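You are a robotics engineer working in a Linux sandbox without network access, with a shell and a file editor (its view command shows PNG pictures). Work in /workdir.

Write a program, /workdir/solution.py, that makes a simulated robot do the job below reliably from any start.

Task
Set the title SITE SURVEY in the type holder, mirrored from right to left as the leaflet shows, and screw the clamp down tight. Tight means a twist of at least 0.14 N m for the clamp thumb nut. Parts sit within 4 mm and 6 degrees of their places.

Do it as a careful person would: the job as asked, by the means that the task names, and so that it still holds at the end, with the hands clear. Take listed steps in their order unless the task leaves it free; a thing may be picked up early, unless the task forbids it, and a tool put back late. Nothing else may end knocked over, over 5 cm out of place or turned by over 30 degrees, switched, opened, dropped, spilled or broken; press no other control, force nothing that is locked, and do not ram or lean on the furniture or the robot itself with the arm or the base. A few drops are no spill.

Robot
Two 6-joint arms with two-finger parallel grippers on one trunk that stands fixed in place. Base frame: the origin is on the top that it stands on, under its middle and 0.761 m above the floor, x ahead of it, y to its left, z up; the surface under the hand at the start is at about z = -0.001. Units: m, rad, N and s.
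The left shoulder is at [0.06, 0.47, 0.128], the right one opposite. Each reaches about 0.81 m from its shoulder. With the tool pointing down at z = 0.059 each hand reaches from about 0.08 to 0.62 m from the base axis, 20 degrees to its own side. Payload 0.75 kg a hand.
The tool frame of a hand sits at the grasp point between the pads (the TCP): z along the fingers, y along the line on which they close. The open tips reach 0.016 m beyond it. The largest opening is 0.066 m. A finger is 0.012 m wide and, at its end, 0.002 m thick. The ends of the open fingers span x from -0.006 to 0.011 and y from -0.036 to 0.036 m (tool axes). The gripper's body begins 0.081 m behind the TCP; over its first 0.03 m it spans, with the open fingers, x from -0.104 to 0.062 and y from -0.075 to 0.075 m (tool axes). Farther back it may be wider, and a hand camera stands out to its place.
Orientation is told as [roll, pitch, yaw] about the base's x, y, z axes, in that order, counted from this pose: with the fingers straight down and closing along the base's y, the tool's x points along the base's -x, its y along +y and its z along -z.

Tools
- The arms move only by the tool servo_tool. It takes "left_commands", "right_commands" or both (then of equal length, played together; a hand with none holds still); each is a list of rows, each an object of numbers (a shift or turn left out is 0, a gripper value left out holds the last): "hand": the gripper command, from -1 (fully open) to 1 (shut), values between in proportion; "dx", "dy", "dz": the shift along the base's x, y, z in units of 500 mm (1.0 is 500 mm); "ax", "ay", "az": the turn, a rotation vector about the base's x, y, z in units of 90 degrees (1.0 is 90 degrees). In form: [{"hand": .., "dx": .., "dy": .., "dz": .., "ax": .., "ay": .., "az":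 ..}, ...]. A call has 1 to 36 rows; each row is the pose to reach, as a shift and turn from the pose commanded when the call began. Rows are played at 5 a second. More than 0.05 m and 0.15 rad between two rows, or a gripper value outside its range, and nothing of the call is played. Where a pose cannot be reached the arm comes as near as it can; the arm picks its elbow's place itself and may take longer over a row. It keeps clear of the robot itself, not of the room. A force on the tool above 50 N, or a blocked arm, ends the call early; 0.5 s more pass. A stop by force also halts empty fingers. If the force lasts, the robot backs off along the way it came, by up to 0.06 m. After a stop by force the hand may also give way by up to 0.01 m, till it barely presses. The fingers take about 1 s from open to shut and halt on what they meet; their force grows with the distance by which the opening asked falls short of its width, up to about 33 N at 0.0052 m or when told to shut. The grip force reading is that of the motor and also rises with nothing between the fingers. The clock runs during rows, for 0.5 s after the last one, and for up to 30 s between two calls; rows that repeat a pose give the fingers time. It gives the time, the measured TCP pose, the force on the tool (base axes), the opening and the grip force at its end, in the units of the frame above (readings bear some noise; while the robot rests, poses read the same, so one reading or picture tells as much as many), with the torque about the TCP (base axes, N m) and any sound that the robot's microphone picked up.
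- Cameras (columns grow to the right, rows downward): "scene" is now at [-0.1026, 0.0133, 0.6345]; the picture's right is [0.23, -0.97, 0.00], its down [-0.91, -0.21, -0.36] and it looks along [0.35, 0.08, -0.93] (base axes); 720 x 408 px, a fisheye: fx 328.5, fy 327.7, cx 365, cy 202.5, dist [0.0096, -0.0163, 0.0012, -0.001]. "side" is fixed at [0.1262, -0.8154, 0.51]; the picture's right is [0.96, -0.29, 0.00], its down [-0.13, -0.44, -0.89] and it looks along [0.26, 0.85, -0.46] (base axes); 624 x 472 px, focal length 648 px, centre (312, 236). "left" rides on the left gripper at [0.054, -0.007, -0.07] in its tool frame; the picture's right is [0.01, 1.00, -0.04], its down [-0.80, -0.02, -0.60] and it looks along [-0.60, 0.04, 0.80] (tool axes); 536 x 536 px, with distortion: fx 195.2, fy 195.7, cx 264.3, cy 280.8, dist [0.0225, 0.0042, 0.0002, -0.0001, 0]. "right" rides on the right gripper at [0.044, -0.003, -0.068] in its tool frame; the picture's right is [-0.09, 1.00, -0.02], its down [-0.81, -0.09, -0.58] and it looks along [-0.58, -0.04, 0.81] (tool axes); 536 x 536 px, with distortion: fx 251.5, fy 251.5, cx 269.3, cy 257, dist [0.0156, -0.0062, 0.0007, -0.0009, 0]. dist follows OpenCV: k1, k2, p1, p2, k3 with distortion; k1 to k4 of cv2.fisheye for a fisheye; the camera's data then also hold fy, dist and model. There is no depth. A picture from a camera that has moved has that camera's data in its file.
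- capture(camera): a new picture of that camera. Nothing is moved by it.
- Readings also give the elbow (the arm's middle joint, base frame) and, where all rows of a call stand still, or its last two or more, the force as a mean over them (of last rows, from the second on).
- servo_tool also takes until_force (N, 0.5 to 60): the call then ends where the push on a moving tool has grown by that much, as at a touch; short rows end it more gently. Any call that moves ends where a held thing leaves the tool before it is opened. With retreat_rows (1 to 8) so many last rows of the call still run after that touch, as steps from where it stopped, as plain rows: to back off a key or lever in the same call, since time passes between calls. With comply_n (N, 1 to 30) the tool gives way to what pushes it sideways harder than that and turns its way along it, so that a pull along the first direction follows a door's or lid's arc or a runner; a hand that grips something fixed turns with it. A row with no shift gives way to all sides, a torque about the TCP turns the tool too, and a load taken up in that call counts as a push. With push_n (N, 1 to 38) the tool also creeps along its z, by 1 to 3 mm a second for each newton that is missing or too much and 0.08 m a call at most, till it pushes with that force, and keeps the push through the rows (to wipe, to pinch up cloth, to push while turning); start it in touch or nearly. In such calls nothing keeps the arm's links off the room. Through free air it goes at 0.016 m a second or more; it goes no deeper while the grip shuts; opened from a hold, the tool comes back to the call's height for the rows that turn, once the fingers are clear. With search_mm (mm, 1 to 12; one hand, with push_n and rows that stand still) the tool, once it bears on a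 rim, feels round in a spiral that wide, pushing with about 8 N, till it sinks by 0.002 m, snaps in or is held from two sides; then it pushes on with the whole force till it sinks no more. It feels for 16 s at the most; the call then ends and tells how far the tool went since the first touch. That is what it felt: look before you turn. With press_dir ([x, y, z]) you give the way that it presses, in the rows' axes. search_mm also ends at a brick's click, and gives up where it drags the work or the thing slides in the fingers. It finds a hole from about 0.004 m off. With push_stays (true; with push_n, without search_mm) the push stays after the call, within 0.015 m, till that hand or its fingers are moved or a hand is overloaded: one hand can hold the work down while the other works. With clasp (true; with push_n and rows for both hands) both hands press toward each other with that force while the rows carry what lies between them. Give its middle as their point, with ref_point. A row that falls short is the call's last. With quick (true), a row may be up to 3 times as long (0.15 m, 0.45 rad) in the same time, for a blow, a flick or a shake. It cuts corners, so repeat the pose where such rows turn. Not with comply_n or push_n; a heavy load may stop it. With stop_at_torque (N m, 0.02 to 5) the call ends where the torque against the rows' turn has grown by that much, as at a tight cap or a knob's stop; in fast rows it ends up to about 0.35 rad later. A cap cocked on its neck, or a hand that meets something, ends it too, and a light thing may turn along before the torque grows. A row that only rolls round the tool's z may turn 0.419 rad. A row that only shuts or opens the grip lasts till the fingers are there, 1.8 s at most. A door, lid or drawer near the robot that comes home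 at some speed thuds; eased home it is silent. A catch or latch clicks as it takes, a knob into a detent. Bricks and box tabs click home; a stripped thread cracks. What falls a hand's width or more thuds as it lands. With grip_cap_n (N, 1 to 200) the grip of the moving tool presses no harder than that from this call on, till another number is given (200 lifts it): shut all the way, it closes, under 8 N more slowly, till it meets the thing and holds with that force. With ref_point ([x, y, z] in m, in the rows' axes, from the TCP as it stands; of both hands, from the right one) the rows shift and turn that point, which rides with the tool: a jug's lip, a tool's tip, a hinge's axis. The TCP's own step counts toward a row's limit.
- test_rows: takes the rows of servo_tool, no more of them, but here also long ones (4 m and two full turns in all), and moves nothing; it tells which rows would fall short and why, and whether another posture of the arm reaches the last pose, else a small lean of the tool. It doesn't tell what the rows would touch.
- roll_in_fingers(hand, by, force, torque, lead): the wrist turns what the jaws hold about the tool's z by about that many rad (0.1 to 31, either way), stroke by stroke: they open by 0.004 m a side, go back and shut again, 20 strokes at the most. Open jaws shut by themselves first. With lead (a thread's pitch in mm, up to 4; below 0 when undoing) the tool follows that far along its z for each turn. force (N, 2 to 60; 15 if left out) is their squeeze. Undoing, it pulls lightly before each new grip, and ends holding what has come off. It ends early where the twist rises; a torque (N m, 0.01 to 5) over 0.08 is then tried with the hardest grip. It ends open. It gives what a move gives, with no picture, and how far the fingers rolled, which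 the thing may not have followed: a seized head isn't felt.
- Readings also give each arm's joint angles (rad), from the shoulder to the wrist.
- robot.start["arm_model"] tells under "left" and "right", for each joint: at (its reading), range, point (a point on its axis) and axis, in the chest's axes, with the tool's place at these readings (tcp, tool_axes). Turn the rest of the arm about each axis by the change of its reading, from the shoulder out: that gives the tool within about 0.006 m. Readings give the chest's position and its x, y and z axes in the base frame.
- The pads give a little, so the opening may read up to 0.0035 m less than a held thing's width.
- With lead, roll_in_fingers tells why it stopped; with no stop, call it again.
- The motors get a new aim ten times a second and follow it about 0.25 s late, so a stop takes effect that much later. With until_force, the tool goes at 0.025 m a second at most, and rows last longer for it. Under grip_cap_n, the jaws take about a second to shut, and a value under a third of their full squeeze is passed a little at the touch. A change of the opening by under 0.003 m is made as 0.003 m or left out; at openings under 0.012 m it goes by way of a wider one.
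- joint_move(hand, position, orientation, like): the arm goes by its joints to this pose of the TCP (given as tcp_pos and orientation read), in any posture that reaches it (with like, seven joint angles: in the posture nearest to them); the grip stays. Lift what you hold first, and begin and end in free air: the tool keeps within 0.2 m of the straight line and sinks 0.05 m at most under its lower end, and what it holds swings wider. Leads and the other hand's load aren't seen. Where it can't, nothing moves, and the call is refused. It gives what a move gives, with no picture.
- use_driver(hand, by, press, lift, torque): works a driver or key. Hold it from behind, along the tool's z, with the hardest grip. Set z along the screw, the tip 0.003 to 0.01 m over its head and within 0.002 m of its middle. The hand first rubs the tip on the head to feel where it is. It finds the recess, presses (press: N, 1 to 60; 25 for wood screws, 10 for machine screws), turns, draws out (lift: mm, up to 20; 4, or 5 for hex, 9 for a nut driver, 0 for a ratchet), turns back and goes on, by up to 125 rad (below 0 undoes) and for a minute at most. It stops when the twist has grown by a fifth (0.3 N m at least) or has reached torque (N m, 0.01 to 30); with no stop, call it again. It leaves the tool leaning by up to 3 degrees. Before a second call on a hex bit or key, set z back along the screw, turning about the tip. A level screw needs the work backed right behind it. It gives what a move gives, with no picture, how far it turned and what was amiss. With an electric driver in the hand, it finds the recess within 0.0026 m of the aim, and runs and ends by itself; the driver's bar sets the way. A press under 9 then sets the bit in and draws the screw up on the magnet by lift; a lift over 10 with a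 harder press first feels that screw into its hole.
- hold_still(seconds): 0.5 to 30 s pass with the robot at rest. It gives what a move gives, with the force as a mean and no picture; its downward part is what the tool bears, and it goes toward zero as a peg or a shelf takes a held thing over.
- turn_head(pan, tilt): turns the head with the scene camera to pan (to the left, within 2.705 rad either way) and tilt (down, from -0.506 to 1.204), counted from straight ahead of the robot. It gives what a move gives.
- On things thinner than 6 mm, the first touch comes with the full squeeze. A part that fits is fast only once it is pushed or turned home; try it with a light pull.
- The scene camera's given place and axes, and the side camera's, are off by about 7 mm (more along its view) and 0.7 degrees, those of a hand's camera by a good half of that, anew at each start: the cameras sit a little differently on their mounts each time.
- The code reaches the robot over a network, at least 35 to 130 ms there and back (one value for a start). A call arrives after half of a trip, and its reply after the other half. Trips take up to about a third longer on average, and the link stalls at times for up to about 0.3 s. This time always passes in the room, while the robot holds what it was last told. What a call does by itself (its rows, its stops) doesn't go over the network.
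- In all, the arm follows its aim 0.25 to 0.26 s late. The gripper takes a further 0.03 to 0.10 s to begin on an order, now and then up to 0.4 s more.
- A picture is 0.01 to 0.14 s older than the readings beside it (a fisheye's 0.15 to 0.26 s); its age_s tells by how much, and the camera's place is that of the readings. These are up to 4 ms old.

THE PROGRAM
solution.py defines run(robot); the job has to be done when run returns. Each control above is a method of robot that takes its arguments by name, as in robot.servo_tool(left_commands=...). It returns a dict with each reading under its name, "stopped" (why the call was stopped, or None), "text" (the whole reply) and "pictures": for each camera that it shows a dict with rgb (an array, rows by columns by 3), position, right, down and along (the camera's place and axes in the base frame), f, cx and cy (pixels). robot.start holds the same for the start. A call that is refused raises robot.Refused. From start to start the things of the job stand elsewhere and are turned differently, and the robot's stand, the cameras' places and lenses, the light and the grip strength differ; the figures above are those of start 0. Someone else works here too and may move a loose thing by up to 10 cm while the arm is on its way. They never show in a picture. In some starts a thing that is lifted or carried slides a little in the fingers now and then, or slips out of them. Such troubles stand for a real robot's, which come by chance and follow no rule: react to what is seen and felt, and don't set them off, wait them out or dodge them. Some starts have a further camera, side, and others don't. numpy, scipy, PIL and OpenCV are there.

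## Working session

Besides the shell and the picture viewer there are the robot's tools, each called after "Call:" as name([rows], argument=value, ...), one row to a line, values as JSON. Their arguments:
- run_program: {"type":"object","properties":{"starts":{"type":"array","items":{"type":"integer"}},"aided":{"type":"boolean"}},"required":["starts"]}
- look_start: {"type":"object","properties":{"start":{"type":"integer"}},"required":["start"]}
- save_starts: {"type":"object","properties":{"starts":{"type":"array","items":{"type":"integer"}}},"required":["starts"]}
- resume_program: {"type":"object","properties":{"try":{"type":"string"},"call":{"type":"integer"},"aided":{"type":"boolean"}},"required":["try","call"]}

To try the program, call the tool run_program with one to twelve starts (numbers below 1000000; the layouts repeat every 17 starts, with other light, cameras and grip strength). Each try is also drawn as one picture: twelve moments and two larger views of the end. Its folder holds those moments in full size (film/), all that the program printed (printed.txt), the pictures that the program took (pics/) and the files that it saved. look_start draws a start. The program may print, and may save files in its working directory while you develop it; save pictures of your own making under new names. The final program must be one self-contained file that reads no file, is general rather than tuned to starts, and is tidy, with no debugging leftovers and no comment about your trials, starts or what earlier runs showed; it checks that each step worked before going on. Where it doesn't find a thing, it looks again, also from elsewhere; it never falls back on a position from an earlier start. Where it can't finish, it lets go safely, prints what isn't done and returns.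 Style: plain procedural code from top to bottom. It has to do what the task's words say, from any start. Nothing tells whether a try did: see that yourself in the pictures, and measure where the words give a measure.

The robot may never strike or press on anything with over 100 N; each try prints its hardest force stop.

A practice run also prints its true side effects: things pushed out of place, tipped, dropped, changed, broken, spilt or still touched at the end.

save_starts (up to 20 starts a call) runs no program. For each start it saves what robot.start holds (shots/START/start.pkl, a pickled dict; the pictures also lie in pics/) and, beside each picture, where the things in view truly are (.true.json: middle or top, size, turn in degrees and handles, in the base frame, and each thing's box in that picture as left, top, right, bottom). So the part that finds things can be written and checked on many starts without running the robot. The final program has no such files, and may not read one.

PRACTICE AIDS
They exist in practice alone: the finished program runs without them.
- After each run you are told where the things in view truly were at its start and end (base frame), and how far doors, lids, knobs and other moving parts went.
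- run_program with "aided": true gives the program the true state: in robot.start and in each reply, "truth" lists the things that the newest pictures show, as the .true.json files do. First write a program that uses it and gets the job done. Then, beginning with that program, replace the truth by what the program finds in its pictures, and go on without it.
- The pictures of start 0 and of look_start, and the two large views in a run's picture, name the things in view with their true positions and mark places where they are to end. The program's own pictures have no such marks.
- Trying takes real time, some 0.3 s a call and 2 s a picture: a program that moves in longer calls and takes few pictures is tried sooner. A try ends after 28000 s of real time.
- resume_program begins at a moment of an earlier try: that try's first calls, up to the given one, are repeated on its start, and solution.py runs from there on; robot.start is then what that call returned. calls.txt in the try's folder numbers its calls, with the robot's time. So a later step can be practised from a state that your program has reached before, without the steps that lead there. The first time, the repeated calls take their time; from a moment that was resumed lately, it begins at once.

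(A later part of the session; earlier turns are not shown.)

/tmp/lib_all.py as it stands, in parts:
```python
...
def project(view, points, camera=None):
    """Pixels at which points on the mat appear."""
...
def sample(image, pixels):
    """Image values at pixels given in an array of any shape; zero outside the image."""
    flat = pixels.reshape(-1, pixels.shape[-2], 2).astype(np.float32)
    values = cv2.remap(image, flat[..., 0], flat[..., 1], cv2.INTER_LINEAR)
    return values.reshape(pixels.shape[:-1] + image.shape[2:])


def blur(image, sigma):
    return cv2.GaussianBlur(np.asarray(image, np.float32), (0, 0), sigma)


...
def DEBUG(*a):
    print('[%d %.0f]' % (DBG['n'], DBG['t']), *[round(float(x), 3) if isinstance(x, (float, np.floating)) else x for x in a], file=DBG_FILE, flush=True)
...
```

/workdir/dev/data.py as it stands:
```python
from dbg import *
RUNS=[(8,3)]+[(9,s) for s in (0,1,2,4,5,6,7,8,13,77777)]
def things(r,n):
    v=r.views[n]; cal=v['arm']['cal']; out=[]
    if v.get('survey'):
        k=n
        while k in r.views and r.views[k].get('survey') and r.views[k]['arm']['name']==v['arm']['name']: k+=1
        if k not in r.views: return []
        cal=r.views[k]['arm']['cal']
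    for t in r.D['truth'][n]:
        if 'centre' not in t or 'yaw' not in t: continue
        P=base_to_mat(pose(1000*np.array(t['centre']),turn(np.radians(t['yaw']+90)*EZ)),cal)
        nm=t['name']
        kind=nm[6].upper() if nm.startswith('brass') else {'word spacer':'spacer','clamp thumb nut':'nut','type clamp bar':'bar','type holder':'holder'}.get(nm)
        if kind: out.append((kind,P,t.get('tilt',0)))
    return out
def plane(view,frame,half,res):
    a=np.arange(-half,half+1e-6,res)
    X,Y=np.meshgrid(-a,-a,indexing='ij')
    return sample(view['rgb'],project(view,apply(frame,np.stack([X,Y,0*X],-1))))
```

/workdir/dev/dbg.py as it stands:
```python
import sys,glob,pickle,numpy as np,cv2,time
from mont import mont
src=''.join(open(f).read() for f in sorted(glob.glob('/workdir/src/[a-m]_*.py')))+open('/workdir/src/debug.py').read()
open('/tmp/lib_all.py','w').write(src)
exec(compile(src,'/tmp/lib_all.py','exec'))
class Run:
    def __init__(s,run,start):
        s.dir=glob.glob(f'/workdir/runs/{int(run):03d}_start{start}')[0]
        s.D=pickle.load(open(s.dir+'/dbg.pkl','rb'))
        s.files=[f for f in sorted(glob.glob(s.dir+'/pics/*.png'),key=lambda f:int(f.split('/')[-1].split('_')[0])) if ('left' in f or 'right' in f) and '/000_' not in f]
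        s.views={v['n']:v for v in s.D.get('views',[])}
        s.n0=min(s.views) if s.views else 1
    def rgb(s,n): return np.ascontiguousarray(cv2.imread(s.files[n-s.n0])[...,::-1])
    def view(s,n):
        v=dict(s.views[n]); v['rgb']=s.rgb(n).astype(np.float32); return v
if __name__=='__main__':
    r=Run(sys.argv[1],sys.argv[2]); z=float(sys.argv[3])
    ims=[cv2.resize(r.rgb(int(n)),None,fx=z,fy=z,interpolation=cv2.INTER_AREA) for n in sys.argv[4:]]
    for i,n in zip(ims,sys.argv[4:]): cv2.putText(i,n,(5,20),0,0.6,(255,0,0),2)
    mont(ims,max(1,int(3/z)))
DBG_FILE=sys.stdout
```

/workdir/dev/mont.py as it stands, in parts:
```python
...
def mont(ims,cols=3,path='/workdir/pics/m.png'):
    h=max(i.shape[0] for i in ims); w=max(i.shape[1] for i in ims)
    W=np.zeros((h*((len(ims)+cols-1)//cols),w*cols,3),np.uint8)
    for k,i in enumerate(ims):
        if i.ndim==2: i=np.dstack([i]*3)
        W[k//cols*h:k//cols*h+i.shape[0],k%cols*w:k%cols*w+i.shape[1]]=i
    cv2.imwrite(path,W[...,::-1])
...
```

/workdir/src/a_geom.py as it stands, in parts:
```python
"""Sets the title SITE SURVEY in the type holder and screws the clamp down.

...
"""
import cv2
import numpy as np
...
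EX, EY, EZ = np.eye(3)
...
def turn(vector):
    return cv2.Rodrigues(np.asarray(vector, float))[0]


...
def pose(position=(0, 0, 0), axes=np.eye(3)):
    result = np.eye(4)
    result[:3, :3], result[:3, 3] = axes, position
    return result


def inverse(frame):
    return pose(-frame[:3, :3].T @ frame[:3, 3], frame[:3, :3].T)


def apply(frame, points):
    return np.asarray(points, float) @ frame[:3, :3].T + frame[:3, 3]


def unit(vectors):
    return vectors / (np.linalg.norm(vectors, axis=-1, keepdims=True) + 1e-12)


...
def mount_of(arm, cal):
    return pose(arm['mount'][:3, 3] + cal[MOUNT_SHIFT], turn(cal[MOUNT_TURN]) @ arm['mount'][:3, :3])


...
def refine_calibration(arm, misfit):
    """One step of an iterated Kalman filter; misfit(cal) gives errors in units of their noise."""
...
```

View /workdir/pics/m.png

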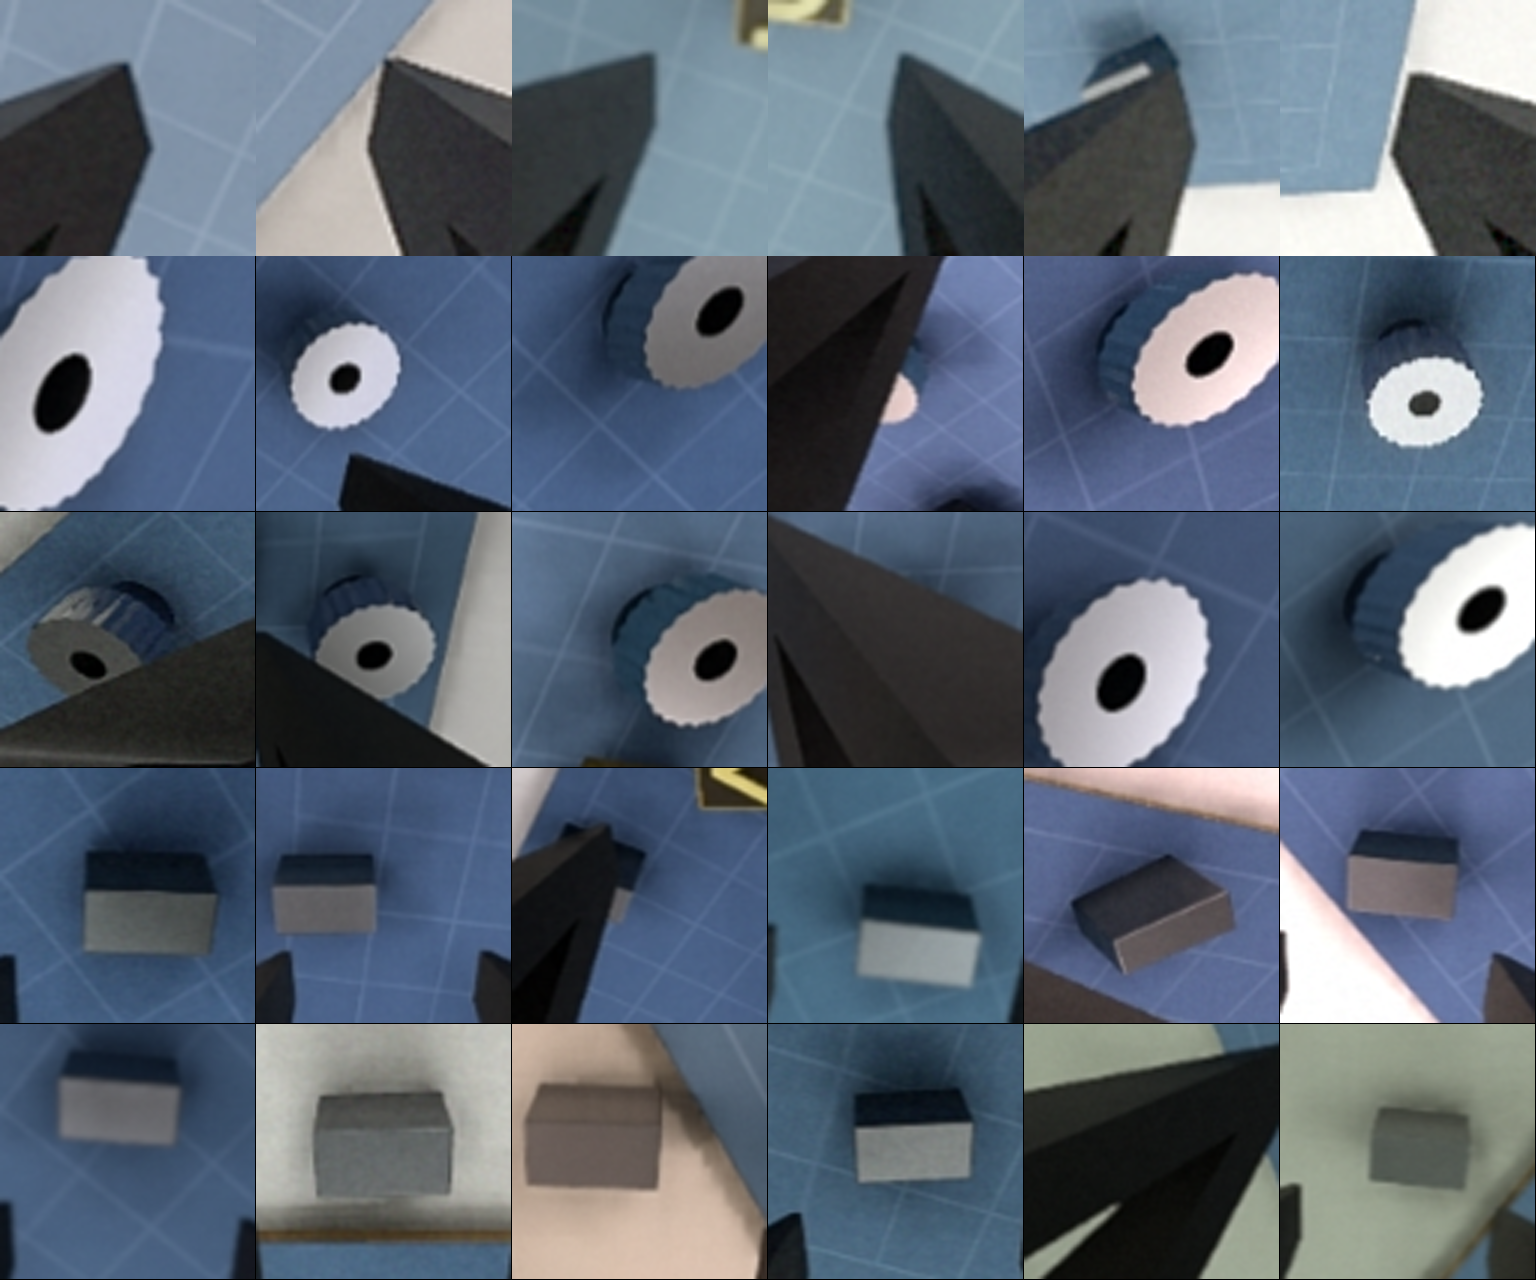

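```bash
cd /workdir && cat > src/d_shape.py <<'E'
# ---------------------------------------------------------------- shapes and their fit to pictures

# A part's frame lies in its middle. On a letter, x points to the glyph's top and z out of its face.
TITLE = 'SITE SURVEY'
SPACER, NUT, BAR, HOLDER = ' ', 'nut', 'bar', 'holder'
BODY, TYPE_HEIGHT, RELIEF, STROKE = 21.0, 23.0, 1.5, 3.0
WIDTHS = {'S': 15.0, 'I': 9.0, 'T': 16.0, 'E': 13.5, 'U': 17.0, 'R': 16.5, 'V': 18.0, 'Y': 17.5, 'A': 20.0, 'L': 13.0}
SIZES = {kind: np.array([BODY, width, TYPE_HEIGHT]) for kind, width in WIDTHS.items()}
SIZES.update({SPACER: np.array([BODY, 11, 19]), NUT: np.array([22.0, 22, 20]), BAR: np.array([30.0, 156, 8])})
# The strokes of the mirrored glyphs, as (right, up) from the middle of the face.
GLYPHS = {
    'S': [[(-5.6, 3.1), (-3.2, 5.1), (0, 5.8), (3.5, 5), (5.3, 2.8), (3.5, 0.6), (-3.5, -0.6), (-5.3, -2.8),
           (-3.5, -5), (0, -5.8), (3.2, -5.1), (5.6, -3.1)]],
    'I': [[(0, -7.2), (0, 7.2)]],
    'T': [[(-6.9, 5.7), (6.9, 5.7)], [(0, 5.7), (0, -7.2)]],
    'E': [[(4.4, -7.2), (4.4, 7.2)], [(4.4, 5.7), (-5.9, 5.7)], [(4.4, 0), (-4.1, 0)], [(4.4, -5.7), (-5.9, -5.7)]],
    'U': [[(-6, 7.2), (-6, -2), (-4.5, -4.2), (-1.8, -5.6), (1.8, -5.6), (4.5, -4.2), (6, -2), (6, 7.2)]],
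    'R': [[(5.7, -7.2), (5.7, 7.2)], [(5.7, 5.7), (-3.3, 5.7), (-5.5, 4), (-5.5, 1.7), (-3.3, 0), (5.7, 0)],
          [(0.6, 0), (-6.4, -6.6)]],
    'V': [[(-7.2, 6.9), (0, -5.7), (7.2, 6.9)]],
    'Y': [[(-7.3, 6.6), (0, -0.5), (7.3, 6.6)], [(0, -0.5), (0, -7.2)]],
    'A': [[(-8.4, -7.1), (0, 6.6), (8.4, -7.1)], [(-5.5, -2.3), (5.5, -2.3)]],
    'L': [[(4, 7.6), (4, -7.6)], [(4, -6), (-5.7, -6)]]}
# The holder, in a frame of its own that lies close to the mat's.
PLATE_X, PLATE_END, FLOOR = (-31.7, 29.3), 96.3, 9.0
LIP_X, LIP_TOP, WALL_X, WALL_TOP, CHANNEL_END = (-3.5, -0.5), 11.0, 21.0, 18.0, 82.0
STUD_X, STUD_Y, STUD_TOP, BORE = -18.5, 52.0, 29.0, 3.1
# The fingertips in the tool's frame: how far they reach, and their two corners.
TIP_Z, TIP_X = 15.3, (-1.6, 8.7)


def outline(corners, faces=(EZ, EZ), bright=0, step=1.0):
    """Edge points along a polyline: place, direction, the faces that meet there, and whether the
    left side is the brighter one (1), the right (-1) or either (0)."""
    rows = []
    for a, b in zip(np.asarray(corners, float), np.asarray(corners, float)[1:]):
        count = max(int(np.linalg.norm(b - a) / step), 1)
        rows += [np.r_[a + (b - a) * (i + 0.5) / count, unit(b - a), faces[0], faces[1], bright] for i in range(count)]
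    return np.array(rows)


def circle(middle, radius, bright=0, face=EZ):
    angles = np.linspace(0, 2 * np.pi, 33)
    return outline(middle + radius * np.c_[np.cos(angles), face[2] * np.sin(angles), 0 * angles], (face, face), bright)


def box_edges(low, high, step=1.5):
    edges, middle, half = [], (low + high) / 2, (high - low) / 2
    for along, first, second in ((EX, EY, EZ), (EY, EZ, EX), (EZ, EX, EY)):
        for faces in ((first, second), (first, -second), (-first, second), (-first, -second)):
            centre = middle + half * (faces[0] + faces[1])
            edges.append(outline([centre - (half - 1) * along, centre + (half - 1) * along], faces, 0, step))
    return np.vstack(edges)


def glyph_distance(kind, x, y):
    """How far points on a letter's face lie outside its glyph."""
    points, distance = np.stack([-y, x], -1), np.inf
    for stroke in map(np.array, GLYPHS[kind]):
        for a, b in zip(stroke, stroke[1:]):
            way, local = unit(b - a), points - (a + b) / 2
            distance = np.minimum(distance, np.maximum(np.abs(local @ way) - np.linalg.norm(b - a) / 2,
                                                       np.abs(local @ [-way[1], way[0]]) - STROKE / 2))
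        for joint in stroke[1:-1]:
            distance = np.minimum(distance, np.linalg.norm(points - joint, axis=-1) - STROKE / 2)
    return distance


def glyph_edges(kind):
    edges = []
    for stroke in GLYPHS[kind]:
        line = np.array([(up, -right, TYPE_HEIGHT / 2) for right, up in stroke])
        for a, b in zip(line, line[1:]):
            left = STROKE / 2 * np.cross(EZ, unit(b - a))
            edges.append(outline([a - left, b - left, b + left, a + left, a - left], bright=1, step=0.6))
    edges = np.vstack(edges)
    outside = edges[:, :3] + 0.5 * np.cross(edges[:, 3:6], EZ)
    return edges[glyph_distance(kind, outside[:, 0], outside[:, 1]) > 0.45]


def holder_edges():
    lines = [[(x, -PLATE_END, z), (x, PLATE_END, z)] for x, z in ((PLATE_X[0], FLOOR), (PLATE_X[1], WALL_TOP))]
    lines += [[(x, -CHANNEL_END, z), (x, CHANNEL_END, z)] for x, z in ((WALL_X, WALL_TOP),)]
    edges = [outline(line, step=4) for line in lines]
    for side in (-1, 1):
        edges.append(outline([(PLATE_X[0], side * PLATE_END, FLOOR), (LIP_X[0] - 6, side * PLATE_END, FLOOR)], step=2))
        edges.append(outline([(WALL_X, side * CHANNEL_END, WALL_TOP), (LIP_X[0], side * CHANNEL_END, WALL_TOP),
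                              (LIP_X[0], side * PLATE_END, WALL_TOP), (PLATE_X[1], side * PLATE_END, WALL_TOP)], step=2))
    return np.vstack(edges)


def finger_edges(gap):
    """The outline of the two dark fingertips as the hand's camera sees it."""
    corners = np.array([(TIP_X[1] + 5.4, 5.6, TIP_Z - 15), (TIP_X[1], 0.3, TIP_Z), (TIP_X[1], 0, TIP_Z),
                        (TIP_X[0], 0, TIP_Z), (TIP_X[0] - 5.4, 0, TIP_Z - 15)]) + gap / 2 * EY
    return np.vstack([outline(corners * [1, side, 1], (-EZ, -EZ), -side) for side in (-1, 1)])


@functools.cache
def edges_of(kind):
    if kind == HOLDER:
        return holder_edges()
    half = SIZES[kind] / 2
    if kind == NUT:
        return np.vstack([circle(half * EZ, half[0] - 0.2), circle(half * EZ, BORE, -1)])
    if kind == BAR:
        top = outline(half * [(1, 1, 1), (-1, 1, 1), (-1, -1, 1), (1, -1, 1), (1, 1, 1)], step=2.5)
        return np.vstack([top] + [circle(half * EZ + side * STUD_Y * EY, BORE, -1) for side in (-1, 1)])
    if kind == SPACER:
        return box_edges(-half, half, 1.0)
    return np.vstack([glyph_edges(kind), box_edges(-half, half - RELIEF * EZ)])


def prepare(view, tool):
    """Adds to a view its edge images and the mask of what the fingers leave free."""
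    view['tone'] = np.log(blur(view['rgb'], 0.8) + 30)
    gx, gy = cv2.Sobel(view['tone'], -1, 1, 0) / 8, cv2.Sobel(view['tone'], -1, 0, 1) / 8
    energy = (gx * gx + gy * gy).sum(2)
    level = np.maximum(energy, 2 * blur(energy, 1.5)) + 0.06 ** 2
    view['edges'] = blur(np.dstack([(gx * gx - gy * gy).sum(2) / level, 2 * (gx * gy).sum(2) / level,
                                    gx[..., 0] / np.sqrt(level / 2), gy[..., 0] / np.sqrt(level / 2)]), 1.3)
    view['free'] = np.zeros(energy.shape, np.float32)
    view['free'][4:-4, 4:-4] = 1
    tip = np.array([(x, y, TIP_Z + 1.2) for x in (TIP_X[0] - 1, TIP_X[1] + 1) for y in (-0.8, 2)])
    root = np.array([(x, y, -42) for x in (-30, 33) for y in (-1, 25)])
    for side in (-1, 1):
        hull = (np.linspace(tip, root, 6).reshape(-1, 3) + view['gap'] / 2 * EY) * [1, side, 1]
        pixels = project(view, apply(tool, hull))
        pixels = np.vstack([pixels, pixels[-4:] + [0, 400], pixels[-4:] + [400 * side, 200]])
        cv2.fillConvexPoly(view['free'], cv2.convexHull(np.round(pixels).astype(np.int32)), 0)


def seen_edges(view, edges, frames):
    """For one frame or many: the edge points, their pixels, the normals to their left, and which are in sight."""
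    axes, places = np.swapaxes(frames[..., :3, :3], -1, -2), frames[..., None, :3, 3]
    points = edges[:, :3] @ axes + places
    sight = unit(view['camera'][:3, 3] - points)
    facing = np.maximum((sight * (edges[:, 6:9] @ axes)).sum(-1), (sight * (edges[:, 9:12] @ axes)).sum(-1))
    pixels = project(view, points)
    normals = unit(project(view, points + 0.2 * edges[:, 3:6] @ axes) - pixels)[..., ::-1] * [1, -1]
    in_sight = (facing > np.where(edges[:, 12] == 0, 0.08, 0.3)) & (sample(view['free'], pixels) > 0.9)
    return points, pixels, normals, in_sight


def support(views, edges, frames):
    """How well the pictures' edges bear out each of these frames of a shape."""
    total, count = np.zeros(len(frames)), np.zeros(len(frames))
    for view in views:
        _, pixels, normals, in_sight = seen_edges(view, edges, frames)
        found, nx, ny = sample(view['edges'], pixels), normals[..., 0], normals[..., 1]
        either = found[..., 0] * (nx * nx - ny * ny) + found[..., 1] * 2 * nx * ny
        signed = edges[:, 12] * (found[..., 2] * nx + found[..., 3] * ny)
        total += (np.where(edges[:, 12] == 0, either, signed) * in_sight).sum(1)
        count += in_sight.sum(1)
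    return total / (count + 0.1 * len(edges))


def edge_errors(view, edges, frame, reach):
    """Seeks each edge within `reach` to either side. Gives the errors in pixels, their slopes with
    respect to a shift and a turn of the frame, and how clear each edge is."""
    points, pixels, normals, in_sight = seen_edges(view, edges, frame)
    if in_sight.sum() < 8:
        return np.zeros(0), np.zeros((0, 6)), np.zeros(0)
    points, pixels, normals, bright = points[in_sight], pixels[in_sight], normals[in_sight], edges[in_sight, 12:]
    slope = np.stack([((project(view, points + 0.01 * way) - pixels) * normals).sum(1) for way in np.eye(3)], 1) / 0.01
    span = np.maximum(reach * np.linalg.norm(slope, axis=1, keepdims=True), 1.5)
    steps = np.arange(-2 * np.ceil(min(span.max(), 40)) - 2, 2 * np.ceil(min(span.max(), 40)) + 3) / 2
    line = pixels[:, None] + steps[:, None] * normals[:, None]
    aside = (normals[:, ::-1] * [1, -1])[:, None]
    profile = (sample(view['tone'], line + 0.8 * aside) + sample(view['tone'], line - 0.8 * aside)) / 2
    rise, steps = profile[:, 2:] - profile[:, :-2], steps[2:-2]
    strength = np.where(bright == 0, np.linalg.norm(rise, axis=2), np.maximum(bright * (rise @ [0.8, 0.6, 0.3]), 0))
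    before, here, after = strength[:, :-2], strength[:, 1:-1], strength[:, 2:]
    merit = (here >= before) * (here > after) * (np.abs(steps) <= span) * np.sqrt(here) * np.exp(-(steps / span) ** 2)
    best = np.arange(len(merit)), merit.argmax(1)
    found = steps[best[1]] + 0.25 * (after - before)[best] / np.maximum((2 * here - before - after)[best], 1e-6)
    clear = (merit[best] > 0) * here[best] ** 2 / (here[best] ** 2 + 0.04 ** 2)
    return np.where(clear > 0, -found, 9), np.c_[slope, np.cross(points - frame[:3, 3], slope)], clear


LEVEL = np.eye(6)[[0, 1, 5]] * [5, 5, 0, 0, 0, 0.3]
FREELY = np.diag([5, 5, 5, 0.3, 0.3, 0.3])


def fit(views, edges, frame, freedom=LEVEL, reaches=(2.5, 1.5, 1, 0.6)):
    """Moves a shape's frame till its edges lie on the pictures' edges. Each row of `freedom` is a
    shift and turn that it may well take. Gives the frame and the share of the edges that were found."""
    moved, share = np.zeros(len(freedom)), 0.0
    for reach in reaches:
        error, slope, clear = map(np.concatenate, zip(*[edge_errors(view, edges, frame, reach) for view in views]))
        if len(error) < 0.1 * len(edges):
            return frame, 0.0
        tolerance = np.maximum(0.6 * reach * np.linalg.norm(slope[:, :3], axis=1), 0.9)
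        slope, step = slope @ freedom.T, np.zeros(len(freedom))
        for _ in range(4):
            weight = clear / (1 + ((error + slope @ step) / tolerance) ** 2) ** 2 / 3
            step = -np.linalg.solve(slope.T @ (slope * weight[:, None]) + np.eye(len(step)),
                                    slope.T @ (weight * error) + moved)
        moved, change = moved + step, step @ freedom
        frame = pose(frame[:3, 3] + change[:3], turn(change[3:]) @ frame[:3, :3])
        share = np.sum(clear * np.exp(-((error + slope @ step) / 1.2) ** 2)) / len(error)
    return frame, share


def frames_around(frame, shifts, turns=(0.0,)):
    """The frame under each of these shifts and each of these turns about the vertical."""
    frames = np.repeat([pose(frame[:3, 3], turn(angle * EZ) @ frame[:3, :3]) for angle in turns], len(shifts), 0)
    frames[:, :3, 3] += np.tile(shifts, (len(turns), 1))
    return frames


def lattice(reach, step):
    """Shifts, `step` apart, that go as far along each axis as `reach` tells."""
    ranges = [step * np.arange(-(far // step), far // step + 1) for far in reach]
    return np.stack(np.meshgrid(*ranges, indexing='ij'), -1).reshape(-1, 3)


def search(views, edges, frames, freedom=LEVEL, tries=3):
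    """Fits a shape, setting out from those of the frames that look best."""
    scores = support(views, edges[::max(len(edges) // 60, 1)], frames)
    fits = []
    for _ in range(tries):
        best = frames[scores.argmax()]
        fits.append(fit(views, edges, best, freedom))
        scores[np.abs((frames - best) * [12, 12, 12, 1]).max((1, 2)) < 2.5] = -1
    return max(fits, key=lambda found: found[1])


def find_fingertips(arm, view, reach):
    """Refines the camera's place on the hand by where it sees the open fingertips."""
    tool = view['camera'] @ inverse(mount_of(arm, arm['cal']))
    unmasked = dict(view, free=np.ones_like(view['free']))
    frames = frames_around(tool, lattice([reach] * 3, 1.5))
    tool, share = search([unmasked], finger_edges(view['gap']), frames, FREELY[:3], 1)
    tips = apply(inverse(view['camera']) @ tool, [4, 0, 10])
    DEBUG('tips', share, apply(mount_of(arm, arm['cal']), tips) - [4, 0, 10])
    return share > 0.75 and refine_calibration(arm, lambda cal: (apply(mount_of(arm, cal), tips) - [4, 0, 10]) / 0.3)


E
sed -i 's/^import cv2$/import functools\n\nimport cv2/' src/a_geom.py
cd dev && cat >> data.py <<'E'
def tipfit(v):
    arm=v['arm']; tool=v['camera']@inverse(mount_of(arm,arm['cal'])); prepare(v,tool)
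    u=dict(v,free=np.ones_like(v['free']))
    T,sh=search([u],finger_edges(v['gap']),frames_around(tool,lattice([12]*3,1.5)),FREELY[:3],1)
    return tool,T,sh
def draw(im,view,edges,frame,z=1,col=(255,0,0)):
    _,px,_,ok=seen_edges(view,edges,frame)
    for u in ((px[ok]+.5)*z).astype(int):
        if 0<=u[1]<im.shape[0] and 0<=u[0]<im.shape[1]: im[u[1],u[0]]=col
E
cat > t13.py <<'E'
from data import *
for run,s in RUNS[:7]:
    r=Run(run,s)
    for name in ('left','right'):
        ns=[n for n in r.views if r.views[n]['arm']['name']==name]
        if not ns: continue
        last=r.views[ns[-1]]['arm']; out=[]
        for n in ns[::2]:
            v=r.view(n); v['arm']=last; t=time.time(); tool,T,sh=tipfit(v)
            out.append(np.r_[(inverse(tool)@T)[:3,3],sh,v['gap']])
        out=np.array(out); a=out[out[:,4]>60]; b=out[out[:,4]<60]
        print(s,name,np.median(a,0),a.std(0)[:3],np.median(b,0) if len(b) else '',last['cal'][14:17],np.sqrt(np.diag(last['cal_cov']))[14:17])
print(time.time()-t)
E
python3 t13.py
```

```text
3 left [-0.16  0.14  4.06  0.47 66.1 ] [0.06 0.21 0.67] [-0.03  0.07  3.46  0.49 31.9 ] [ 1.83 -2.84  1.82] [0.14 0.43 4.44]
3 right [-0.42  0.29 -4.13  0.45 66.1 ] [1.25 0.03 0.14] [ 0.04  0.26 -5.    0.5  31.9 ] [-1.17 -2.08 -0.4 ] [0.11 0.44 4.28]
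0 left [-0.31 -0.11  1.87  0.52 66.  ] [2.56 1.96 4.45] [-0.03 -0.07  1.55  0.56 32.  ] [ 2.37  1.48 -1.03] [0.13 0.44 3.28]
0 right [ 0.27  0.67 -4.5   0.36 66.  ] [0.35 0.32 0.92] [-0.12 -0.06 -3.19  0.43 32.  ] [ 4.14  0.45 -0.01] [0.17 0.41 3.92]
1 left [ 0.27  0.24  2.55  0.38 66.1 ] [0.35 0.25 2.85] [-0.27 -0.14  3.57  0.44 32.  ] [-0.46 -6.78 -2.13] [0.14 0.38 3.74]
2 left [ 0.05  0.1  -0.03  0.49 65.9 ] [1.26 0.19 0.98] [ 0.16  0.14 -0.83  0.52 31.9 ] [ 1.42  4.16 -1.72] [0.12 0.38 2.83]
2 right [-0.31  0.45 -2.6   0.48 65.9 ] [4.14 2.63 7.22] [ 0.19  0.32 -3.43  0.53 31.9 ] [ 0.81  2.11 -1.06] [0.12 0.45 4.02]
4 left [ 0.18 -0.64 -2.34  0.38 65.9 ] [0.27 0.14 1.08] [-0.34 -0.11 -1.58  0.44 31.8 ] [ 2.76 -3.03 -5.7 ] [0.12 0.41 3.81]
4 right [-8.02  9.85  1.47  0.4  65.9 ] [0.4  0.16 1.46]  [-8.37  7.15  2.01] [0.28 0.47 4.48]
5 left [-0.54  0.05 -2.27  0.44 65.9 ] [0.53 0.04 2.69] [-0.44 -0.   -2.79  0.48 31.8 ] [-0.04 -1.31 -0.14] [0.16 0.38 4.36]
5 right [-0.38 -0.08  3.1   0.53 65.9 ] [1.93 1.29 3.43] [-0.01 -0.04  2.6   0.6  31.8 ] [ 6.64  0.63 -0.23] [0.11 0.45 4.37]
6 left [-0.46  0.02  0.99  0.44 66.  ] [0.03 0.13 0.26] [-0.27 -0.06  0.44  0.46 32.  ] [ 5.81 -0.66 -2.2 ] [0.16 0.42 3.32]
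0.12264204025268555
```

```bash
cd /workdir/dev && cat > t14.py <<'E'
from data import *
ims=[]
for run,s,n in ((9,8,21),(9,8,9),(9,7,2),(9,7,20)):
    r=Run(run,s); v=r.view(n); tool,T,sh=tipfit(v)
    im=(255*(r.rgb(n)/255)**.6).astype(np.uint8); im[...,1][v['free']==0]+=15
    im=cv2.resize(im,None,fx=2.5,fy=2.5,interpolation=cv2.INTER_CUBIC); draw(im,v,finger_edges(v['gap']),T,2.5); print(sh)
    ims.append(im[520:860,300:1050])
mont(ims,2)
E
python3 t14.py
```

```text
0.43590074332906864
0.5304509941734477
0.37497166908645146
0.5659571437852043
```

View /workdir/pics/m.png

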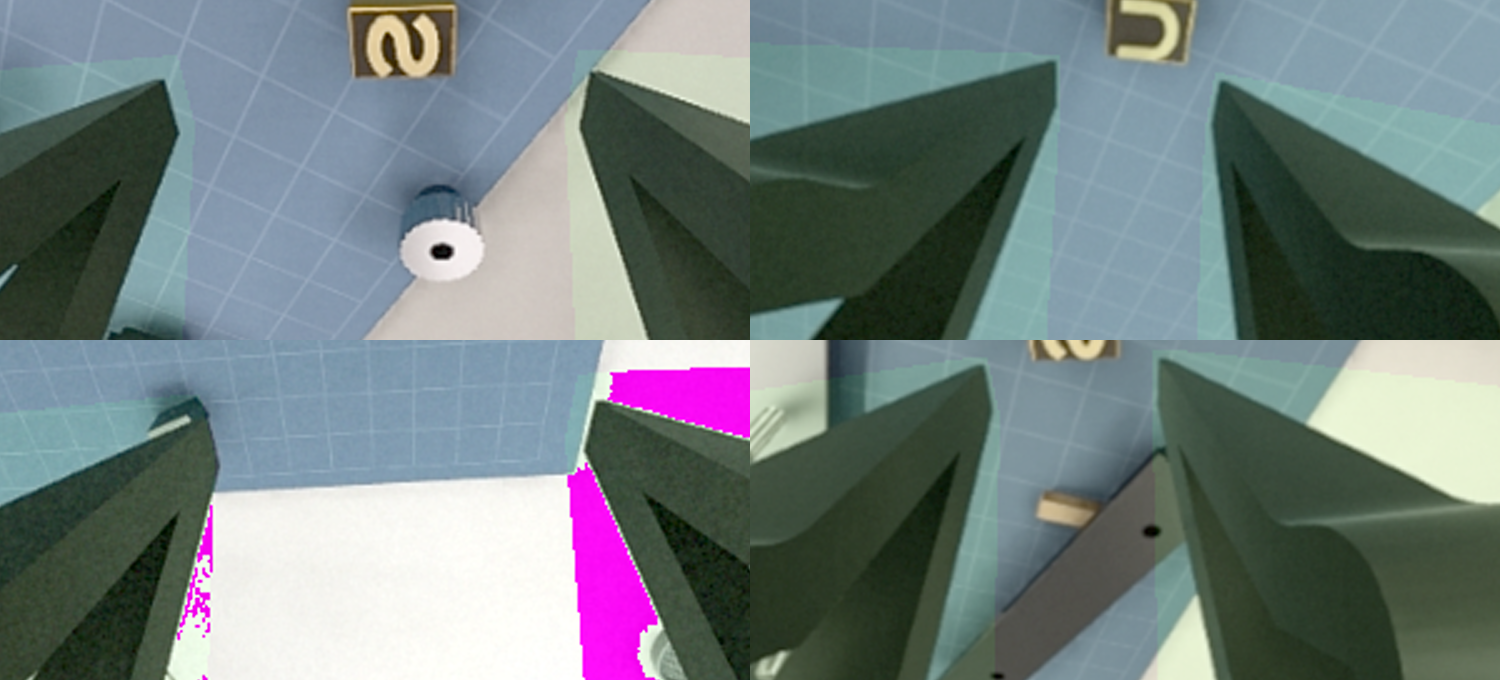

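```bash
cd /workdir && python3 - <<'E'
s=open('src/d_shape.py').read()
s=s.replace("""    view['tone'] = np.log(blur(view['rgb'], 0.8) + 30)
    gx, gy = cv2.Sobel(view['tone'], -1, 1, 0) / 8, cv2.Sobel(view['tone'], -1, 0, 1) / 8
""","""    view['light'] = blur(view['rgb'] ** 2, 0.8)
    tone = np.log(np.sqrt(view['light']) + 60)
    gx, gy = cv2.Sobel(tone, -1, 1, 0) / 8, cv2.Sobel(tone, -1, 0, 1) / 8
""").replace("+ 0.06 ** 2\n","+ 0.045 ** 2\n")
s=s.replace("(sample(view['tone'], line + 0.8 * aside) + sample(view['tone'], line - 0.8 * aside)) / 2","(sample(view['light'], line + 0.8 * aside) + sample(view['light'], line - 0.8 * aside)) / 2")
s=s.replace("""    merit = (here >= before) * (here > after) * (np.abs(steps) <= span) * np.sqrt(here) * np.exp(-(steps / span) ** 2)
""","""    contrast = here / (2 * profile[:, 2:-2].mean(2) + 4000)
    peaks = (here >= before) & (here > after) & (np.abs(steps) <= span)
    merit = peaks * np.sqrt(contrast) * np.exp(-(steps / span) ** 2)
""")
s=s.replace("clear = (merit[best] > 0) * here[best] ** 2 / (here[best] ** 2 + 0.04 ** 2)","clear = peaks[best] * contrast[best] ** 2 / (contrast[best] ** 2 + 0.04 ** 2)")
open('src/d_shape.py','w').write(s)
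E
cd dev && cat >> data.py <<'E'
def tune(cases,model,p,freedom,its=5,prior=1.0,reach=(1.5,1,1,.6,.6)):
    """cases: list of [views, frame]; model(p, case)->edges ; fits shared params p"""
    p=np.array(p,float); p0=p.copy()
    for it in range(its):
        H=np.eye(len(p))/prior**2; g=(p-p0)/prior**2; sh=[]
        for c in cases:
            E=model(p,c); c[1],s=fit(c[0],E,c[1],freedom,(reach[it],reach[it])); sh.append(s)
            if s<0.3: continue
            dP=np.stack([(model(p+1e-4*e,c)[:,:3]-E[:,:3])/1e-4@c[1][:3,:3].T for e in np.eye(len(p))],-1)
            A=[];b=[]
            for v in c[0]:
                e,S,cl=edge_errors(v,E,c[1],reach[it])
                if not len(e): continue
                ok=seen_edges(v,E,c[1])[3]; w=np.sqrt(cl)/(1+(e/np.maximum(1.2,.7*reach[it]*np.linalg.norm(S[:,:3],axis=1)))**2)
                A.append(np.c_[np.einsum('ni,nik->nk',S[:,:3],dP[ok]),S@freedom.T]*w[:,None]); b.append(e*w)
            A=np.vstack(A); b=np.concatenate(b); n=len(p); M=A.T@A; r=A.T@b; K=M[:n,n:]@np.linalg.inv(M[n:,n:]+np.eye(len(freedom)))
            H+=M[:n,:n]-K@M[n:,:n]; g=g+r[:n]-K@r[n:]
        p=p-np.linalg.solve(H,g)
    print(p,'n',len(cases),'share',np.percentile(sh,[0,10,50,90]))
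    return p
E
cat > t15.py <<'E'
from data import *
cases=[]
for run,s in RUNS:
    r=Run(run,s)
    for name in ('left','right'):
        ns=[n for n in r.views if r.views[n]['arm']['name']==name]
        if len(ns)<9: continue
        last=r.views[ns[-1]]['arm']
        for n in ns[::3]:
            v=r.view(n); v['arm']=last; tool,T,sh=tipfit(v); v['free'][:]=1; del v['edges'],v['rgb']
            cases.append([[v],T,tool,s,name])
def model(p,c):
    k=np.array([(p[0]+5.4,p[2],0.3),(p[0],0,15.3),(p[1],0,15.3),(p[1]-p[3],0,.3)])+c[0][0]['gap']/2*EY
    return np.vstack([outline((k*[1,s,1])[i:i+2],(-EZ,-EZ),-s,np.linalg.norm(k[i]-k[i+1])/10.5) for s in (-1,1) for i in range(3)])
tune(cases,model,[8.7,-1.6,5.4,5.4],FREELY[:3])
import collections
G=collections.defaultdict(list)
for c in cases: G[c[3],c[4],round(c[0][0]['gap'])].append((inverse(c[2])@c[1])[:3,3])
for k in sorted(G): print(k,np.median(G[k],0),np.std(G[k],0),end='\n' if k[2]>60 else ' ')
E
python3 t15.py
```

```text
[ 8.66 -1.61  1.58  2.33] n 84 share [0.32 0.72 0.87 0.94]
(0, 'left', 32) [ 0.47 -0.11  2.73] [0.01 0.   0.01] (0, 'left', 66) [ 0.07 -0.18  2.69] [0.06 0.02 0.03]
(0, 'right', 32) [-0.08  0.2  -2.94] [0.55 0.18 1.26] (0, 'right', 66) [ 0.03  0.07 -1.83] [0.01 0.02 0.09]
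(1, 'left', 32) [ 0.43 -0.15  4.7 ] [0. 0. 0.] (1, 'left', 66) [-0.08 -0.07  5.04] [0.02 0.   0.1 ]
(2, 'left', 32) [0.43 0.11 0.4 ] [0.04 0.   0.15] (2, 'left', 66) [0.11 0.14 0.56] [1.89 0.04 0.03]
(2, 'right', 32) [ 0.79  0.32 -1.63] [0.02 0.01 0.06] (2, 'right', 66) [ 0.19  0.27 -1.56] [0.01 0.   0.09]
(3, 'left', 32) [0.69 0.08 4.32] [0.04 0.01 0.08] (3, 'left', 66) [0.11 0.2  4.8 ] [0.   0.01 0.  ]
(3, 'right', 66) [-0.01  0.41 -3.44] [0.03 0.01 0.08]
(4, 'left', 32) [ 0.42 -0.22 -0.3 ] [0.01 0.   0.12] (4, 'left', 66) [-0.13 -0.24  0.2 ] [0.01 0.02 0.02]
(5, 'left', 32) [ 0.61  0.01 -1.71] [0.55 0.01 0.34] (5, 'left', 66) [-0.37  0.05 -1.81] [0.02 0.02 0.04]
(5, 'right', 32) [ 0.98 -0.04  3.52] [0.04 0.   0.06] (5, 'right', 66) [ 0.16 -0.05  3.74] [0.   0.   0.02]
(6, 'left', 66) [-0.13 -0.01  1.77] [0.01 0.01 0.02]
(7, 'left', 32) [-0.18  0.12  0.85] [0.01 0.   0.04] (7, 'left', 66) [-0.53 -0.03  0.49] [0.05 0.02 0.07]
(7, 'right', 32) [0.34 0.18 0.39] [0.05 0.02 0.1 ] (7, 'right', 66) [-0.04  0.09  0.26] [0.   0.01 0.02]
(8, 'left', 32) [ 0.12 -0.    1.79] [0. 0. 0.] (8, 'left', 66) [-0.25  0.05  1.83] [0.01 0.01 0.04]
(8, 'right', 66) [-0.22  0.04 -3.66] [3.28 3.13 6.54]
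(13, 'left', 32) [0.23 0.22 1.27] [0. 0. 0.] (13, 'left', 66) [-0.18  0.21  1.03] [0.01 0.   0.02]
(77777, 'left', 32) [ 0.62 -0.03 -2.42] [0.03 0.   0.04] (77777, 'left', 66) [-0.21  0.02 -1.73] [3.57 3.27 6.93]
(77777, 'right', 32) [ 0.43 -0.06  2.3 ] [0.04 0.   0.06] (77777, 'right', 66) [-1.37 -0.5   4.35] [0.87 0.51 1.46]
```

```bash
cd /workdir/dev && sed -i 's/(p\[1\]-p\[3\],0,.3)/(p[1]-p[3],p[4],.3)/; s/(p\[0\]+5.4,p\[2\],0.3),(p\[0\],0,15.3),(p\[1\],0,15.3)/(p[0]+p[5],p[2],0.3),(p[0],p[6],15.3),(p[1],p[6],15.3)/; s/\[8.7,-1.6,5.4,5.4\],FREELY\[:3\]/[8.7,-1.6,4.5,5.4,1.3,6.5,0],FREELY[:3],prior=3/' t15.py && python3 - <<'E'
s=open('/workdir/src/d_shape.py').read()
s=s.replace("""    corners = np.array([(TIP_X[1] + 5.4, 5.6, TIP_Z - 15), (TIP_X[1], 0.3, TIP_Z), (TIP_X[1], 0, TIP_Z),
                        (TIP_X[0], 0, TIP_Z), (TIP_X[0] - 5.4, 0, TIP_Z - 15)]) + gap / 2 * EY""","""    corners = np.array([(TIP_X[1] + 6.5, 4.5, TIP_Z - 15), (TIP_X[1], 0, TIP_Z), (TIP_X[0], 0, TIP_Z),
                        (TIP_X[0] - 5.4, 1.3, TIP_Z - 15)]) + gap / 2 * EY""")
open('/workdir/src/d_shape.py','w').write(s)
E
python3 t15.py | cut -c1-150 | head -12
```

```text
[ 9.51 -1.04  7.67  5.14  1.28  2.69 -0.11] n 84 share [0.6  0.79 0.93 0.96]
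(0, 'left', 32) [-0.42 -0.1   2.45] [0. 0. 0.] (0, 'left', 66) [-0.48 -0.15  2.36] [0.01 0.   0.02]
(0, 'right', 32) [-0.22  0.05 -2.31] [0.08 0.02 0.32] (0, 'right', 66) [-0.32  0.11 -2.05] [0.04 0.04 0.08]
(1, 'left', 32) [-0.25 -0.09  4.5 ] [0. 0. 0.] (1, 'left', 66) [-0.43 -0.02  4.76] [0.02 0.   0.09]
(2, 'left', 32) [-0.15  0.13  0.02] [0.03 0.01 0.15] (2, 'left', 66) [-0.29  0.14  0.27] [0.01 0.01 0.03]
(2, 'right', 32) [-0.28  0.27 -1.92] [0.02 0.01 0.05] (2, 'right', 66) [-0.41  0.25 -1.9 ] [0.02 0.   0.05]
(3, 'left', 32) [-0.12  0.15  4.18] [0.02 0.01 0.05] (3, 'left', 66) [-0.38  0.26  4.49] [0.01 0.01 0.02]
(3, 'right', 66) [-0.53  0.43 -3.79] [0.02 0.01 0.08]
(4, 'left', 32) [-0.24 -0.22 -0.66] [0.03 0.01 0.14] (4, 'left', 66) [-0.54 -0.24 -0.06] [0.   0.01 0.04]
(5, 'left', 32) [-0.48  0.03 -2.36] [0.03 0.   0.04] (5, 'left', 66) [-0.7   0.06 -2.09] [0.01 0.01 0.05]
(5, 'right', 32) [-0.2  -0.05  3.05] [0.01 0.   0.01] (5, 'right', 66) [-0.53 -0.06  3.37] [0.   0.01 0.02]
(6, 'left', 66) [-0.59 -0.01  1.45] [0.   0.   0.01]
```

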